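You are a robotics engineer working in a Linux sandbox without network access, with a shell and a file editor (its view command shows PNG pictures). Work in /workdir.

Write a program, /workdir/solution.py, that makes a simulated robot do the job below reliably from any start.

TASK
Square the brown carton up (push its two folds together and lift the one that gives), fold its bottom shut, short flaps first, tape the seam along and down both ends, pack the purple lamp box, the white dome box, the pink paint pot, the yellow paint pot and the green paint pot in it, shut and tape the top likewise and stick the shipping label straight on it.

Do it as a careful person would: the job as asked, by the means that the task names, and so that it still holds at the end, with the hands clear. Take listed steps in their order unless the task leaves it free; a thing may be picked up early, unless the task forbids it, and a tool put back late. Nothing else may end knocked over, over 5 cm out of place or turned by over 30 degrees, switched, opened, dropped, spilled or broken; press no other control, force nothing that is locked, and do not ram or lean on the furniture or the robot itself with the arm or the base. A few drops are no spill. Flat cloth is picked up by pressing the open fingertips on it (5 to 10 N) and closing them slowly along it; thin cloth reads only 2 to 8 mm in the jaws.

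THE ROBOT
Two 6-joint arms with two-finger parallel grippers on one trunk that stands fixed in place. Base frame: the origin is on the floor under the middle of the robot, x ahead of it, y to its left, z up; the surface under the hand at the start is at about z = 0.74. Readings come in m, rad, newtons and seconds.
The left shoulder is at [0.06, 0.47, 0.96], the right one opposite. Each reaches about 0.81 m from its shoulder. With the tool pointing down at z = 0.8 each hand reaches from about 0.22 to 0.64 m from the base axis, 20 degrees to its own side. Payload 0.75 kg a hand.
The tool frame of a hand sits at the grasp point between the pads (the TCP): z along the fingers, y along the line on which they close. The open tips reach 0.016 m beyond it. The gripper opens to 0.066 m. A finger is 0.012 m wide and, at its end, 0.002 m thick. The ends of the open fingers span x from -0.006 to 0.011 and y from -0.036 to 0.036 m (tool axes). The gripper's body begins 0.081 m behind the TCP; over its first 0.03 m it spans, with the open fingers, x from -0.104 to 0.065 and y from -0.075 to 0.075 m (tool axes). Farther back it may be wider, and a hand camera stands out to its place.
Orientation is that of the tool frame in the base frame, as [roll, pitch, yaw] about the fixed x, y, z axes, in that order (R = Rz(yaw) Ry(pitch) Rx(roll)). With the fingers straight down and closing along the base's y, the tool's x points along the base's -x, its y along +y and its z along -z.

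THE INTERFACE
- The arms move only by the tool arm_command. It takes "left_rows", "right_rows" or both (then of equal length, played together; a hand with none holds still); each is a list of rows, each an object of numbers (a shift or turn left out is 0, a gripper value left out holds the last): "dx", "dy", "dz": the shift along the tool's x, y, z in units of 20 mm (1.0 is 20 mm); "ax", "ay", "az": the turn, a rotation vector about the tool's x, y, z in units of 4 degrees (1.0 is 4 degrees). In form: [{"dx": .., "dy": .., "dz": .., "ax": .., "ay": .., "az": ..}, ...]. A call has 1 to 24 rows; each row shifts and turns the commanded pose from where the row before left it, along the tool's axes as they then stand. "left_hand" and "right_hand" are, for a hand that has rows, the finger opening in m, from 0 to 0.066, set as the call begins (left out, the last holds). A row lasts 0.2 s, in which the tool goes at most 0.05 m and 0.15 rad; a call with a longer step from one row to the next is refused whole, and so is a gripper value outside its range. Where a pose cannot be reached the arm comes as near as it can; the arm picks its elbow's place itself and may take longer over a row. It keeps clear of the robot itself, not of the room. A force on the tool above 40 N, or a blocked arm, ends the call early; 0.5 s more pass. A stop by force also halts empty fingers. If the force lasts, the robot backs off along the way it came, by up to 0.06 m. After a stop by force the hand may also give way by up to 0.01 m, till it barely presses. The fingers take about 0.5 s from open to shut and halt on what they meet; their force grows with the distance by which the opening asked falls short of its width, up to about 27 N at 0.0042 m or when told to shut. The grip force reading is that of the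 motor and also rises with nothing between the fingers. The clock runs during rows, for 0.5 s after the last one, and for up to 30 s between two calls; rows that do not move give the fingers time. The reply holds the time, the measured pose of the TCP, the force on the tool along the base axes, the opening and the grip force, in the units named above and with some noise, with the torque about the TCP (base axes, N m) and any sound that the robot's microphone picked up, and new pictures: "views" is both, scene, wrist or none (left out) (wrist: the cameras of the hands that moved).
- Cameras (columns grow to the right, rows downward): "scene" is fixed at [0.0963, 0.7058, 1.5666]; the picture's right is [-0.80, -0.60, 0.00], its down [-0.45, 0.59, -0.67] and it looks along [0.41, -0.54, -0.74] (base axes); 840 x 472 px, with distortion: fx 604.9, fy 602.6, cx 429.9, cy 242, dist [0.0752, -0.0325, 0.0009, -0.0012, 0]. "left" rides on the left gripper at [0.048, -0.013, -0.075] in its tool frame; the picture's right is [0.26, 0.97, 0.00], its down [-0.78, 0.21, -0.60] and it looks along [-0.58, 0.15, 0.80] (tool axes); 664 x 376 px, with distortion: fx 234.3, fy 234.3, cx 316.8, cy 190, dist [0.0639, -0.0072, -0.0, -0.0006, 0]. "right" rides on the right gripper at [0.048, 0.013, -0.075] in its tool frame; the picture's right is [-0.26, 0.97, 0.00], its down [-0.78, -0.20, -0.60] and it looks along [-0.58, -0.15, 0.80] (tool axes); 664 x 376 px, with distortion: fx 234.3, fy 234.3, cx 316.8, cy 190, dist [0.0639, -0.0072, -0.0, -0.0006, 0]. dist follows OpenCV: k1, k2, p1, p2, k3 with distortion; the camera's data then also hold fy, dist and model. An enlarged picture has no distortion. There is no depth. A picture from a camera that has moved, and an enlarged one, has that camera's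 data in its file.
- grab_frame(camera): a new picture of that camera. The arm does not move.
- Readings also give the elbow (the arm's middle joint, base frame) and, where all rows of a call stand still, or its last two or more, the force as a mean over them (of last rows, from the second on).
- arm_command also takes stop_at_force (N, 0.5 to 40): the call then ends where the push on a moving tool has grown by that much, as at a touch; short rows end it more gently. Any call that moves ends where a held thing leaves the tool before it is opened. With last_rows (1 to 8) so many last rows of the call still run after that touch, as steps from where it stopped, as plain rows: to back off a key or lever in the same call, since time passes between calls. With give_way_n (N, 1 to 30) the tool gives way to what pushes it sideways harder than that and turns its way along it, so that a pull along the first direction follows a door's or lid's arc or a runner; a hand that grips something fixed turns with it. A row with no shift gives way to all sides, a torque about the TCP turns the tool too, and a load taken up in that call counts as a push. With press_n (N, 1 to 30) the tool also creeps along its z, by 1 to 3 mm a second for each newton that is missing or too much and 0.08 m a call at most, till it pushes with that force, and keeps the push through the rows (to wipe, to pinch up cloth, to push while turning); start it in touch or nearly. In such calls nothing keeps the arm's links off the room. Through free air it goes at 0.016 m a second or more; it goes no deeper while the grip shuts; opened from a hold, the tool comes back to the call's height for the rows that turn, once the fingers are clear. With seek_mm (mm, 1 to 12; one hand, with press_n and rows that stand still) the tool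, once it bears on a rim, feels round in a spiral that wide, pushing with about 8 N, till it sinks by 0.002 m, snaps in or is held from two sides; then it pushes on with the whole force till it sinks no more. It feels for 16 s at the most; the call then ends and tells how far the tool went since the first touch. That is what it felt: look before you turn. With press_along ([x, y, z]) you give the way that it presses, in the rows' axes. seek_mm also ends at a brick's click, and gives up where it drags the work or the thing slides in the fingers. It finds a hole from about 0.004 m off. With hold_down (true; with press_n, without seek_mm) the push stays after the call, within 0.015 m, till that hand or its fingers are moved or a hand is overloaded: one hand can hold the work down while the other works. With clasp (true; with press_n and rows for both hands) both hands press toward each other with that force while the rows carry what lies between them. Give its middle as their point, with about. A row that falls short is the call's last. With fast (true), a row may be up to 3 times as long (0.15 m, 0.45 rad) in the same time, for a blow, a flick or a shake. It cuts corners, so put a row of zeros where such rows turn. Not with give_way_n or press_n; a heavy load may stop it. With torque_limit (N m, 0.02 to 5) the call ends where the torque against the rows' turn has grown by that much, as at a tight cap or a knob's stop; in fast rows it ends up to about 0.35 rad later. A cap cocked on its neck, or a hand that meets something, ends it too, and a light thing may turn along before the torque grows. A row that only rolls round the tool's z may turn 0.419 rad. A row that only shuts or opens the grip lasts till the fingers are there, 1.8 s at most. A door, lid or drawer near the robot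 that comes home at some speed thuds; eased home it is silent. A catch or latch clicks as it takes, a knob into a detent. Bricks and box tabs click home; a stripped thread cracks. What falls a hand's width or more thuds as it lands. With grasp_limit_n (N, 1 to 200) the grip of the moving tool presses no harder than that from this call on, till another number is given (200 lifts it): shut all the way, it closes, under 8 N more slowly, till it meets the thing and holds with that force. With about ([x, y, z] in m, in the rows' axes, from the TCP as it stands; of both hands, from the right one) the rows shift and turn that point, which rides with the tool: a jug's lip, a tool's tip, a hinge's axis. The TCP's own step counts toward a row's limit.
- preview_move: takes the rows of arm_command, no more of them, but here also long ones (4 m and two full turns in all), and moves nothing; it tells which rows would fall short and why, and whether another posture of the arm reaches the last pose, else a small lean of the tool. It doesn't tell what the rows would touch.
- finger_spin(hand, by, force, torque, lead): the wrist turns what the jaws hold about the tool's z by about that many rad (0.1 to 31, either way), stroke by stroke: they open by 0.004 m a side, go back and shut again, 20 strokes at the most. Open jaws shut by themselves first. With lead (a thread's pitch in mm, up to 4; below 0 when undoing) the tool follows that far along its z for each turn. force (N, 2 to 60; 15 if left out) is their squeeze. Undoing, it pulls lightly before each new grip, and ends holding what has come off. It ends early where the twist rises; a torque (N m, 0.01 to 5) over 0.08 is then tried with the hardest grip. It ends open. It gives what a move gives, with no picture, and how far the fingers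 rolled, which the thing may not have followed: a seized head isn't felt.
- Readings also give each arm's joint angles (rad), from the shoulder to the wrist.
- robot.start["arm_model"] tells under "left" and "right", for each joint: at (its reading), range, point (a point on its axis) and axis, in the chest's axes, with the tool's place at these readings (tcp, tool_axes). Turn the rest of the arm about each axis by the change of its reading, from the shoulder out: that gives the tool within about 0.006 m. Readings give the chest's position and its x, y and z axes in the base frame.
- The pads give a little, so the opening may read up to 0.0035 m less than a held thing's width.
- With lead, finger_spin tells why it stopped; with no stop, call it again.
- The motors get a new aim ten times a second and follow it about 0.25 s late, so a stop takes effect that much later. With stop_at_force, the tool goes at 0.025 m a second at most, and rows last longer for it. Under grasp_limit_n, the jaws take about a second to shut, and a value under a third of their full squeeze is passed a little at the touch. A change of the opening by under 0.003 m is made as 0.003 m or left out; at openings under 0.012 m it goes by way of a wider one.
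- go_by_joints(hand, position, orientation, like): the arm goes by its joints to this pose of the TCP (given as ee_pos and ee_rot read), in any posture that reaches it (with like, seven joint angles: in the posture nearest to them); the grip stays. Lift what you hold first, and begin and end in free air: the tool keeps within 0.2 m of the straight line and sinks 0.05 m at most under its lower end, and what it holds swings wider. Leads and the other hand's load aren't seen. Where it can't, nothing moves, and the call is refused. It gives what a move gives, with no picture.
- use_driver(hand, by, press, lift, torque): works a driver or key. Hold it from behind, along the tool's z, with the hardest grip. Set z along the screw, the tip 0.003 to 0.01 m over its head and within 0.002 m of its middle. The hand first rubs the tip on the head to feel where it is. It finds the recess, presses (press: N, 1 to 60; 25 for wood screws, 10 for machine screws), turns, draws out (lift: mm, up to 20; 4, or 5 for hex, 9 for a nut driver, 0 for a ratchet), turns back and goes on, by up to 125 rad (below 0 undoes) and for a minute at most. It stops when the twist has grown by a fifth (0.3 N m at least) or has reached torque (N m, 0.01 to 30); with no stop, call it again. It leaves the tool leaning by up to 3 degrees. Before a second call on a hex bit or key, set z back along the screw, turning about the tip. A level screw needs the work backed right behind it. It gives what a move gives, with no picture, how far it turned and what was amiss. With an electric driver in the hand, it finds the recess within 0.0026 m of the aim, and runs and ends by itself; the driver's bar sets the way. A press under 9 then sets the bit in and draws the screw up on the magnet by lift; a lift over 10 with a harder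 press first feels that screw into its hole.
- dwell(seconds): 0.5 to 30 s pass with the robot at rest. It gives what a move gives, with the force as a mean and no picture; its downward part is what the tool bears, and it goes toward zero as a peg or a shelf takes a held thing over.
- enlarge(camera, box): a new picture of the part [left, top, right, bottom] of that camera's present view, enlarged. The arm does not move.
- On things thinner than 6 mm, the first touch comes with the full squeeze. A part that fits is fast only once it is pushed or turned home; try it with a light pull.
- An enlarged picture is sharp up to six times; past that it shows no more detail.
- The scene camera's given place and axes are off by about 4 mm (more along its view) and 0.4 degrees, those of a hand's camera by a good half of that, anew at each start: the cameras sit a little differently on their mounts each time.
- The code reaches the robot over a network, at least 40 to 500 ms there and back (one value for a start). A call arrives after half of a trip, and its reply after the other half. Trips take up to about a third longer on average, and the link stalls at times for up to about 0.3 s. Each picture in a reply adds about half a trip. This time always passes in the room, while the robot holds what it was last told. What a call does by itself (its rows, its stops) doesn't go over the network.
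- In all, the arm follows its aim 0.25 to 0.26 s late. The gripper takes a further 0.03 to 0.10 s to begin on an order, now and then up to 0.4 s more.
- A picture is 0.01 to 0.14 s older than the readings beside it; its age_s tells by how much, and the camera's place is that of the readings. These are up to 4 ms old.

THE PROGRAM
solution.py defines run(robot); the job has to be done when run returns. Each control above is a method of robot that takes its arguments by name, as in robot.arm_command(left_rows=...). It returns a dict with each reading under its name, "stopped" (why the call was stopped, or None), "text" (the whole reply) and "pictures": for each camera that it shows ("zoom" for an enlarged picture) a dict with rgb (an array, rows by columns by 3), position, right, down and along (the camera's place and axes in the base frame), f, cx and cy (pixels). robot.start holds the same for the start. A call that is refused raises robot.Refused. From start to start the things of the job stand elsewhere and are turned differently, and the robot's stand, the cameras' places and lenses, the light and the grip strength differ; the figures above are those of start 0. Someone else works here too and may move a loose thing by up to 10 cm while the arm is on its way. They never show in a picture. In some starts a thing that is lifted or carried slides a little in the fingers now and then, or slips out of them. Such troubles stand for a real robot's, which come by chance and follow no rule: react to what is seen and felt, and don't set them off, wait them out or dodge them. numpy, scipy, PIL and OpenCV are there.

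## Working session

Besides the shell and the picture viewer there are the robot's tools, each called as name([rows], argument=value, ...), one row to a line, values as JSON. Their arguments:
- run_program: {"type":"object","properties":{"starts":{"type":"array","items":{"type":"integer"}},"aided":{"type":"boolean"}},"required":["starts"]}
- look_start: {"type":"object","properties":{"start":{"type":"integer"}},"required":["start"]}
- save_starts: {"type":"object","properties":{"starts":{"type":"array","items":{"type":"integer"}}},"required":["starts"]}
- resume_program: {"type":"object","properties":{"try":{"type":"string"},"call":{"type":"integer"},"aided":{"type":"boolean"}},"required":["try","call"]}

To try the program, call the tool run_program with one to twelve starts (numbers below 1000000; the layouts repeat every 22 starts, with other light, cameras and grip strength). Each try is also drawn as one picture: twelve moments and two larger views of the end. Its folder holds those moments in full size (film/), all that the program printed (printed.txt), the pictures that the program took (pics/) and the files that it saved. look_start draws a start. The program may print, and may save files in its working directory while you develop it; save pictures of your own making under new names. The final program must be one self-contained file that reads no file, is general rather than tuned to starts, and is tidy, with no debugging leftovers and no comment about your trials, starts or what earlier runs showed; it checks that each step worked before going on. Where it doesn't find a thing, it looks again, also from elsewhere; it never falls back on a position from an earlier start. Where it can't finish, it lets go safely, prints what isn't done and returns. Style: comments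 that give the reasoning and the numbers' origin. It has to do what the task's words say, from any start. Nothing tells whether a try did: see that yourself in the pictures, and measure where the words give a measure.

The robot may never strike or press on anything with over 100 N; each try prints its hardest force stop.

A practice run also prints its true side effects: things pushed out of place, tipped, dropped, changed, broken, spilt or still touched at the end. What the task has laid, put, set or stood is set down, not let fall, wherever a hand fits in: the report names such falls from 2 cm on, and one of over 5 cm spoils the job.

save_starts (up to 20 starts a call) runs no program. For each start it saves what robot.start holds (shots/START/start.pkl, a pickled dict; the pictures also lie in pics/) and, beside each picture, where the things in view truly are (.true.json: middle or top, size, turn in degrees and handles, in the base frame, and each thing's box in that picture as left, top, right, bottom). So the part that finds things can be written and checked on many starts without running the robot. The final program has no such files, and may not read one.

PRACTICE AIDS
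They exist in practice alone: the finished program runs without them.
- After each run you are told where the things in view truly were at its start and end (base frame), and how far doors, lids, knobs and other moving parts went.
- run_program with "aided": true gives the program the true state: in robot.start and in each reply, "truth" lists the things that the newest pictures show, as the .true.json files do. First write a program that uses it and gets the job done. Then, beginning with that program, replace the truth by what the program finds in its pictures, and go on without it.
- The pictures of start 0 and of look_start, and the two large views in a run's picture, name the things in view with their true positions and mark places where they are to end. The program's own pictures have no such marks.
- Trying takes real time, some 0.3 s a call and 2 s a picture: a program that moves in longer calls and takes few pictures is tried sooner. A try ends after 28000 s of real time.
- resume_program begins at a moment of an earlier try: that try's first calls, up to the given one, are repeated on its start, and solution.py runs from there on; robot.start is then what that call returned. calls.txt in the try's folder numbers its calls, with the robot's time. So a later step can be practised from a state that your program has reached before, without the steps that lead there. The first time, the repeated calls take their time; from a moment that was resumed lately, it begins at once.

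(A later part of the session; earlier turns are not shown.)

```bash
cd /workdir && ls && wc -l src/*.py dev/*.py
```

```text
dev
pics
runs
shots
solution.py
src
st
start0
v
   258 src/a_core.py
   230 src/b_rig.py
   119 src/c_carton.py
   130 src/d_calib.py
   183 src/e_plan.py
   483 src/g_job.py
    57 dev/an1.py
    46 dev/an2.py
    12 dev/an3.py
    20 dev/an4.py
    14 dev/dry.py
   154 dev/dv.py
    49 dev/e_flaps.py
    25 dev/e_gun.py
    32 dev/e_stand.py
    17 dev/give.py
    29 dev/lay.py
    68 dev/lib0.py
    12 dev/mont.py
    94 dev/mot.py
    83 dev/station.py
    27 dev/station2.py
  2142 total
```

```bash
cd /workdir && cat src/a_core.py src/b_rig.py
```

```text
import numpy as np
import cv2
from scipy.ndimage import gaussian_filter, map_coordinates
from scipy.optimize import least_squares
from scipy.spatial.distance import cdist
from scipy.spatial.transform import Rotation

X, Y, Z = np.eye(3)
TABLE = 0.74                      # height of the table top, from the job's description
HANDS = ("left", "right")


class Trouble(Exception):
    """A step did not work and could not be put right."""


# ---------------------------------------------------------------- geometry

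def vec(*v):
    return np.array(v, float)


def unit(v):
    v = np.asarray(v, float)
    return v / np.linalg.norm(v)


def turn(axis, degrees):
    x, y, z = unit(axis)
    K, a = np.array([[0, -z, y], [z, 0, -x], [-y, x, 0]]), np.radians(degrees)[..., None, None]
    return np.eye(3) + np.sin(a) * K + (1 - np.cos(a)) * K @ K


def apply(R, v):
    return (R @ np.asarray(v, float)[..., None])[..., 0]


def grid(*ranges):
    """All combinations of the values, one flat array to each range."""
    return [values.ravel() for values in np.meshgrid(*ranges, indexing="ij")]


def rotvec(R):
    return Rotation.from_matrix(R).as_rotvec()


def from_rotvec(v):
    return Rotation.from_rotvec(v).as_matrix()


def rot_about(i, j, a):
    """The turn of axis i toward axis j by a (rad), for one angle or an array of them."""
    R = np.zeros(np.shape(a) + (3, 3))
    R[..., 3 - i - j, 3 - i - j] = 1
    R[..., i, i] = R[..., j, j] = np.cos(a)
    R[..., j, i] = np.sin(a)
    R[..., i, j] = -R[..., j, i]
    return R


def rot_z(a):
    return rot_about(0, 1, a)


def rot_y(a):
    return rot_about(2, 0, a)


def axes_zy(z, y):
    """Tool axes with the fingers along z, closing as nearly along y as that allows."""
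    z = unit(z)
    y = unit(np.asarray(y, float) - z * np.dot(y, z))
    return np.c_[np.cross(y, z), y, z]


def axes_zx(z, x):
    z = unit(z)
    x = unit(np.asarray(x, float) - z * np.dot(x, z))
    return np.c_[x, np.cross(z, x), z]


class Pose:
    """A rigid frame, or an array of them. pose * other chains frames; pose(points) maps points out of it."""

    def __init__(self, p=(0, 0, 0), R=None):
        self.p = np.array(p, float)
        self.R = np.eye(3) if R is None else np.array(R, float)
        if self.p.shape != self.R.shape[:-1]:
            shape = np.broadcast_shapes(self.p.shape, self.R.shape[:-1])
            self.p, self.R = np.broadcast_to(self.p, shape), np.broadcast_to(self.R, shape + (3,))

    def __mul__(self, other):
        return Pose(self(other.p), self.R @ other.R)

    def __call__(self, points):
        return apply(self.R, points) + self.p

    def __getitem__(self, index):
        return Pose(self.p[index], self.R[index])

    def inv(self):
        back = np.swapaxes(self.R, -1, -2)
        return Pose(-apply(back, self.p), back)

    def shifted(self, d):
        return Pose(self.p + np.asarray(d, float), self.R)

    def turned(self, axis, degrees, about=None):
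        Q = turn(axis, degrees)
        c = self.p if about is None else np.asarray(about, float)
        return Pose(c + apply(Q, self.p - c), Q @ self.R)

    def toward(self, other, t):
        return Pose(self.p + (other.p - self.p) * t,
                    self.R @ from_rotvec(rotvec(self.R.T @ other.R) * t))

    def gap(self, other):
        """Distance (m) and angle (degrees) to another pose."""
        return (np.linalg.norm(other.p - self.p),
                np.degrees(np.linalg.norm(rotvec(self.R.T @ other.R))))


def stack(poses):
    """Poses, or arrays of them, side by side along a new last index."""
    return Pose(np.stack(np.broadcast_arrays(*[pose.p for pose in poses]), -2),
                np.stack(np.broadcast_arrays(*[pose.R for pose in poses]), -3))


# -------------------------------------------------------------- kinematics
# Link lengths and joint ranges are those of robot.start["arm_model"] with all joints at zero.
# The third of its seven joints is fixed, so six are kept here.

SHOULDER = {"left": vec(0.06, 0.47, 0.96), "right": vec(0.06, -0.47, 0.96)}
SENSE = {"left": -1, "right": 1}          # the left arm's waist and rolls count the other way
UPPER_ARM, FOREARM, WRIST_TO_TCP = vec(0.0595, 0, 0.3), 0.3, 0.1998
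JOINT_MIN = vec(-3.054, -1.815, 0.035, -3.054, -1.833, -3.054)
JOINT_MAX = vec(3.054, 1.222, 3.107, 3.054, 2.199, 3.054)


def links(hand, q):
    """Origins and axes of upper arm, forearm, wrist and tool, for one set of angles or many."""
    s, q = SENSE[hand], np.asarray(q, float)
    upper = rot_z(s * q[..., 0]) @ rot_y(q[..., 1])
    elbow = SHOULDER[hand] + upper @ UPPER_ARM
    fore = upper @ rot_y(q[..., 2])
    wrist = elbow + fore[..., 2] * FOREARM
    rolled = fore @ rot_z(s * q[..., 3])
    R = rolled @ rot_y(q[..., 4]) @ rot_z(s * q[..., 5])
    origins = np.stack([SHOULDER[hand] + 0 * elbow, elbow, wrist, wrist + R[..., 2] * WRIST_TO_TCP], -2)
    return origins, np.stack([upper, fore, rolled, R], -3)


def chain(hand, q):
    """The tool's pose, the joints' axes and a point on each."""
    s, (origins, (upper, fore, rolled, R)) = SENSE[hand], links(hand, q)
    axes = np.array([s * Z, upper[:, 1], upper[:, 1], s * fore[:, 2], rolled[:, 1], s * R[:, 2]])
    return Pose(origins[3], R), axes, origins[[0, 0, 1, 2, 2, 2]]


def forward(hand, q):
    origins, axes = links(hand, q)
    return Pose(origins[..., 3, :], axes[..., 3, :, :])


def inverse(hand, p, R):
    """The two elbow-up joint sets (wrist bent one way or the other) for poses; NaN if too far."""
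    s = SENSE[hand]
    w = p - R[..., 2] * WRIST_TO_TCP - SHOULDER[hand]
    upper, kink = np.linalg.norm(UPPER_ARM), np.arctan2(UPPER_ARM[0], UPPER_ARM[2])
    c = ((w * w).sum(-1) - upper ** 2 - FOREARM ** 2) / (2 * upper * FOREARM)
    bend, waist = np.arccos(np.where(np.abs(c) <= 1, c, np.nan)), np.arctan2(w[..., 1], w[..., 0])
    lean = (np.arctan2(np.hypot(w[..., 0], w[..., 1]), w[..., 2])
            - np.arctan2(FOREARM * np.sin(bend), upper + FOREARM * np.cos(bend)))
    M = np.swapaxes(rot_z(waist) @ rot_y(lean + bend), -1, -2) @ R
    return np.array([np.stack([s * waist, lean - kink, bend + kink, s * np.arctan2(k * M[..., 1, 2], k * M[..., 0, 2]),
                               k * np.arccos(np.clip(M[..., 2, 2], -1, 1)),
                               s * np.arctan2(k * M[..., 2, 1], -k * M[..., 2, 0])], -1) for k in (1, -1)])


def postures(hand, pose):
    return [q for q in inverse(hand, pose.p, pose.R) if np.isfinite(q).all()]


def nearest_posture(hand, pose, q):
    found = postures(hand, pose)
    return min(found, key=lambda other: np.abs(other - q).sum()) if found else None


def force_torque(hand, q, force, point):
    """The torque on each joint of a force that acts at a point given in the tool's frame."""
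    pose, axes, points = chain(hand, q)
    return (axes * np.cross(pose(point) - points, force)).sum(1)


def gravity_torque(hand, q):
    """Weight's torque on each joint, with rough link masses for an arm of this size."""
    pose, axes, points = chain(hand, q)
    shoulder, elbow, wrist = points[1], points[2], points[3]
    masses = ((1, 0.79, shoulder + (elbow - shoulder) * 0.68), (2, 0.73, elbow + (wrist - elbow) * 0.62),
              (4, 0.67, wrist + pose.R[:, 2] * 0.082))
    torque = np.zeros(6)
    for last, mass, at in masses:
        arm = np.cross(at - points[:last + 1], -9.81 * mass * Z)
        torque[:last + 1] += (axes[:last + 1] * arm).sum(1)
    return torque


# ----------------------------------------------------------------- cameras

class View:
    """A picture with the place and lens of its camera."""

    def __init__(self, picture, pose=None):
        self.picture = picture
        self.rgb = np.asarray(picture["rgb"])
        self.given = Pose(picture["position"], Rotation.from_matrix(
            np.c_[picture["right"], picture["down"], picture["along"]]).as_matrix())
        self.pose = pose or self.given
        self.focal = vec(picture["f"], picture.get("fy", picture["f"]))
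        self.centre = vec(picture["cx"], picture["cy"])
        self.dist = np.array(picture.get("dist", np.zeros(5)), float)
        self.size = vec(self.rgb.shape[1], self.rgb.shape[0])

    def project(self, points, pose=None):
        """Pixels of points; those behind the camera or far outside its field land off the picture."""
        pose = pose or self.pose
        v = (np.atleast_2d(points) - pose.p) @ pose.R
        depth = np.maximum(v[:, 2], 1e-6)
        x, y = np.clip(v[:, 0] / depth, -2, 2), np.clip(v[:, 1] / depth, -2, 2)
        k1, k2, p1, p2, k3 = self.dist
        r2 = np.minimum(x * x + y * y, 4.0)
        g = 1 + r2 * (k1 + r2 * (k2 + r2 * k3))
        uv = np.c_[x * g + 2 * p1 * x * y + p2 * (r2 + 2 * x * x),
                   y * g + p1 * (r2 + 2 * y * y) + 2 * p2 * x * y] * self.focal + self.centre
        uv[v[:, 2] < 0.005] = -1000
        return uv

    def rays(self, pixels):
        K = np.array([[self.focal[0], 0, self.centre[0]], [0, self.focal[1], self.centre[1]], [0, 0, 1]])
        flat = cv2.undistortPoints(np.asarray(pixels, float).reshape(-1, 1, 2), K, self.dist).reshape(-1, 2)
        d = np.c_[flat, np.ones(len(flat))] @ self.pose.R.T
        return d / np.linalg.norm(d, axis=1, keepdims=True)

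    def at_height(self, pixels, z):
        d = self.rays(pixels)
        return self.pose.p + d * ((z - self.pose.p[2]) / d[:, 2])[:, None]

    def inside(self, uv, border=0):
        return ((uv >= border) & (uv <= self.size - 1 - border)).all(-1)

    def sample(self, image, uv):
        return map_coordinates(image, [uv[..., 1], uv[..., 0]], order=1, cval=np.nan)

    def plan(self, image, z, x_range, y_range, cell):
        """The image laid out on the level plane z: rows run along x, columns along y."""
        xs, ys = np.arange(*x_range, cell), np.arange(*y_range, cell)
        uv = self.project(np.stack(grid(xs, ys, [z]), -1)).reshape(len(xs), len(ys), 2).astype(np.float32)
        return cv2.remap(image, uv[..., 0], uv[..., 1], cv2.INTER_LINEAR), self.inside(uv)


# ------------------------------------------------------------------ motion

# A moving joint trails its aim by its friction, and sags under its load; both were measured from
# the readings of slow moves (degrees, and degrees per N m of weight's torque).
FRICTION = np.radians(vec(0.20, 0.65, 0.35, 0.20, 0.27, 0.20))
FRICTION_BY_LOAD = np.radians(vec(0, 0.075, 0.03, 0, 0, 0))
SAG = np.radians(vec(0, 0.21, 0.07, 0.3, 0.3, 0))
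GIVE = np.radians(vec(0.3, 0.21, 0.09, 0.3, 0.3, 4.5))       # how far a joint yields to 1 N m from outside
OPEN = 0.066
TIP = vec(0.0045, 0, 0.016)       # midway between the fingertips, in the tool's frame
DOWN = axes_zy(-Z, Y)


class Arm:
    """One arm. Poses and joint angles here are the true ones: the readings plus `offset`."""

    def __init__(self, hand):
        self.hand = hand
        self.offset = np.zeros(6)     # true joint angles less their readings
        self.mount = Pose()           # the hand camera's true place, in its given frame
        self.q = None                 # joint angles last aimed at
        self.drive = np.zeros(6)      # which way each joint was last driven, from -1 to 1
        self.trim = np.zeros(6)       # further lead, learnt from the readings while settling
        self.sent = None              # the pose that the robot holds as its command
        self.width = OPEN
        self.load = []                # what it carries, as boxes in the tool's frame
        self.weight = (0.0, TIP)      # the weight of that (N), and where it acts

    @property
    def aim(self):
        return forward(self.hand, self.q)

    def slack(self, q):
        """How far (rad) the joints are from their stops; a straight elbow counts as a stop."""
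        read = q - self.offset
        return min(np.min(read - JOINT_MIN), np.min(JOINT_MAX - read), read[2] - 0.25)

    def solve(self, pose, near=None):
        q = nearest_posture(self.hand, pose, self.q if near is None else near)
        if q is None or self.slack(q) < 0.02:
            raise Trouble(f"the {self.hand} hand cannot reach {np.round(pose.p, 3)}")
        return q

    def pressing(self, q, force, point=TIP):
        """The angles to aim at so that, held at q by what it touches, the tool exerts this force."""
        return q + GIVE * force_torque(self.hand, q, force, point)

    def command(self, q):
        """The pose to command so that the arm comes to the joint angles q."""
        # A joint's lead swings over within a tenth of a degree of travel the other way.
        self.drive = np.clip(self.drive + (q - self.q) / np.radians(0.1), -1, 1)
        self.q = q
        own, carried = gravity_torque(self.hand, q), force_torque(self.hand, q, -Z * self.weight[0], self.weight[1])
        lead = self.drive * (FRICTION + FRICTION_BY_LOAD * np.abs(own + carried)) - SAG * own - GIVE * carried + self.trim
        read = np.clip(q - self.offset + lead, JOINT_MIN + 0.005, JOINT_MAX - 0.005)
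        read[2] = max(read[2], 0.21)
        return forward(self.hand, read)

    def row(self, q):
        """The row of arm_command that leads on to q (its units are 20 mm and 4 degrees)."""
        target = self.command(q)
        # A swing of the lead can overrun a row's limit (50 mm, 8.6 degrees); the next row makes it up.
        excess = max(np.array(self.sent.gap(target)) / (0.049, 8.4))
        if excess > 1:
            target = self.sent.toward(target, 1 / excess)
        step, self.sent = self.sent.inv() * target, target
        values = np.r_[step.p / 0.02, np.degrees(rotvec(step.R)) / 4]
        return dict(zip(("dx", "dy", "dz", "ax", "ay", "az"), map(float, values)))


class Rig:
    """Both arms and the cameras, with the errors of their readings taken out."""

    def __init__(self, robot):
        self.robot = robot
        self.arms = {hand: Arm(hand) for hand in HANDS}
        self.left, self.right = self.arms["left"], self.arms["right"]
        self.scene_fix = Pose()       # the scene camera's true place, in its given frame
        self.reply = robot.start
        self.heard = ""               # the sounds since this was last emptied
        for arm in self.arms.values():
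            arm.q = self.joints(arm.hand)
            arm.width = self.reply[arm.hand + "_width"]

    def call(self, name, **arguments):
        reply = getattr(self.robot, name)(**arguments)
        if "left_ee_pos" in reply:
            self.reply = reply
        self.heard += "".join(line for line in reply.get("text", "").splitlines() if line.startswith("heard"))
        return reply

    def read_joints(self, hand):
        pose = Pose(self.reply[hand + "_ee_pos"],
                    Rotation.from_euler("xyz", self.reply[hand + "_ee_rot"]).as_matrix())
        return np.array(self.reply[hand + "_joint angles"], float)[[0, 1, 3, 4, 5, 6]]

    def joints(self, hand):
        return self.read_joints(hand) + self.arms[hand].offset

    def at(self, hand):
        """Where the tool truly is."""
        return forward(hand, self.joints(hand))

    def opening(self, hand):
        return self.reply[hand + "_width"]

    def jump(self, hand, q):
        """Go by joints. This also makes the robot's command known exactly, which rows never do."""
        arm = self.arms[hand]
        target = arm.command(q)
        like = np.insert(q - arm.offset, 2, 0.0)
        self.call("go_by_joints", hand=hand, position=target.p.tolist(), like=like.tolist(),
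                  orientation=Rotation.from_matrix(target.R).as_euler("xyz").tolist())
        arm.sent = target

    def play(self, tracks, widths=None, **options):
        """Run lists of joint angles, one entry to a row of 0.2 s, for one hand or both."""
        count = len(next(iter(tracks.values())))
        size = int(np.ceil(count / np.ceil(count / 24)))
        for first in range(0, count, size):
            arguments = dict(options)
            for hand, track in tracks.items():
                arm = self.arms[hand]
                arguments[hand + "_rows"] = [arm.row(q) for q in track[first:first + size]]
                if widths and widths.get(hand) is not None:
                    arm.width = arguments[hand + "_hand"] = float(widths[hand])
            if first + size < count:
                arguments.pop("views", None)
            reply = self.call("arm_command", **arguments)
            if reply["stopped"] or "out of reach" in reply["text"]:
                self.after_stop(tracks, reply)
        return reply

    def after_stop(self, hands, reply):
        for hand in hands:
            arm = self.arms[hand]
            arm.q, arm.trim = self.joints(hand), np.zeros(6)
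            self.jump(hand, arm.q)
        raise Trouble(f"a move was stopped ({reply['stopped'] or 'out of reach'})")

    def travel(self, hand, way, **options):
        """Go through postures by the joints. Rows cannot pass a straight wrist, so go_by_joints does that part."""
        arm, plain = self.arms[hand], []
        for a, b in zip([arm.q] + way, way):
            q = np.linspace(a, b, 60)
            q = q[np.abs(q[:, 4] - arm.offset[4]) < 0.2]
            if len(q):
                self.move(**{hand: plain + [q[0]]}, **options)
                for between_ends in np.linspace(q[0], q[-1], int(np.abs(q[-1] - q[0]).max() / 0.8) + 2)[1:]:
                    self.jump(hand, between_ends)
                plain = []
            plain.append(b)
        self.move(**{hand: plain}, **options)

    def move(self, left=None, right=None, speed=0.15, spin=35, hold=0, widths=None, by_joints=False, **options):
        """Take the hands through poses, in step with each other, easing in and out.

        speed is in m/s and spin in degrees/s. Between poses the tool goes straight, or with
        by_joints the joints do; then joint angles may be given in place of poses."""
        ways = {hand: way if isinstance(way, list) else [way]
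                for hand, way in zip(HANDS, (left, right)) if way is not None}
        legs = max([len(way) for way in ways.values()], default=1)
        for hand in widths or {}:
            ways.setdefault(hand, [self.arms[hand].q])
        fine = {hand: self.trace(hand, way + way[-1:] * (legs - len(way)), by_joints) for hand, way in ways.items()}
        # The time for each fine step is set by whichever hand, or joint, needs longest for it.
        steps = np.full(len(next(iter(fine.values()))) - 1, 1e-6)
        for hand, track in fine.items():
            poses = [forward(hand, q) for q in track]
            gaps = np.array([a.gap(b) for a, b in zip(poses, poses[1:])])
            swing = np.degrees(np.abs(np.diff(track, axis=0)).max(1))
            steps = np.max([steps, gaps[:, 0] / speed, gaps[:, 1] / spin, swing / (1.5 * spin)], axis=0)
        clock = np.r_[0, np.cumsum(steps)]
        rows = int(np.ceil(clock[-1] / 0.2 + 1.2))
        pace = np.ones(rows)
        pace[[0, -1]] = 0.4           # an abrupt start or stop makes the soft joints overshoot
        times = np.r_[np.cumsum(pace) / pace.sum(), np.ones(hold)] * clock[-1]
        tracks = {hand: list(np.array([np.interp(times, clock, joint) for joint in track.T]).T)
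                  for hand, track in fine.items()}
        return self.play(tracks, widths, **options)

    def trace(self, hand, way, by_joints, pieces=16):
        """Joint angles in fine steps along a way, from the present aim on."""
        arm = self.arms[hand]
        track = [arm.q]
        for goal in way:
            begin = track[-1]
            shares = np.arange(1, pieces + 1) / pieces
            if by_joints or not isinstance(goal, Pose):
                end = arm.solve(goal, begin) if isinstance(goal, Pose) else goal
                track += [begin + (end - begin) * t for t in shares]
                continue
            for t in shares:
                track.append(arm.solve(forward(hand, begin).toward(goal, t), track[-1]))
                if np.abs(track[-1] - track[-2]).max() > 1.2:
                    raise Trouble(f"the {hand} wrist would have to flip on its way")
        return np.array(track)

    def grip(self, hand, width, **options):
        self.play({hand: [self.arms[hand].q] * 3}, {hand: width}, **options)
        return self.opening(hand)

    def hand_view(self, hand, picture):
        """A hand camera's picture with the camera's true place."""
        view = View(picture)
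        view.hand, view.read, view.opening = hand, self.read_joints(hand), self.opening(hand)
        view.in_tool = forward(hand, view.read).inv() * view.given
        arm = self.arms[hand]
        view.pose = forward(hand, view.read + arm.offset) * view.in_tool * arm.mount
        return view

    def look(self, camera, around=None):
        """A new picture; with points `around`, one enlarged to just hold them."""
        if around is None:
            picture = self.call("grab_frame", camera=camera)["pictures"][camera]
        else:
            whole = self.view_of(camera, self.robot.start["pictures"][camera])
            uv = whole.project(around)
            low, high = np.maximum(uv.min(0), 0), np.minimum(uv.max(0), whole.size - 1)
            picture = self.call("enlarge", camera=camera, box=[int(v) for v in (*low, *high)])["pictures"]["zoom"]
        return self.view_of(camera, picture)

    def view_of(self, camera, picture):
        if camera != "scene":
            return self.hand_view(camera, picture)
        view = View(picture)
        view.hand, view.pose = None, view.given * self.scene_fix
        return view
```

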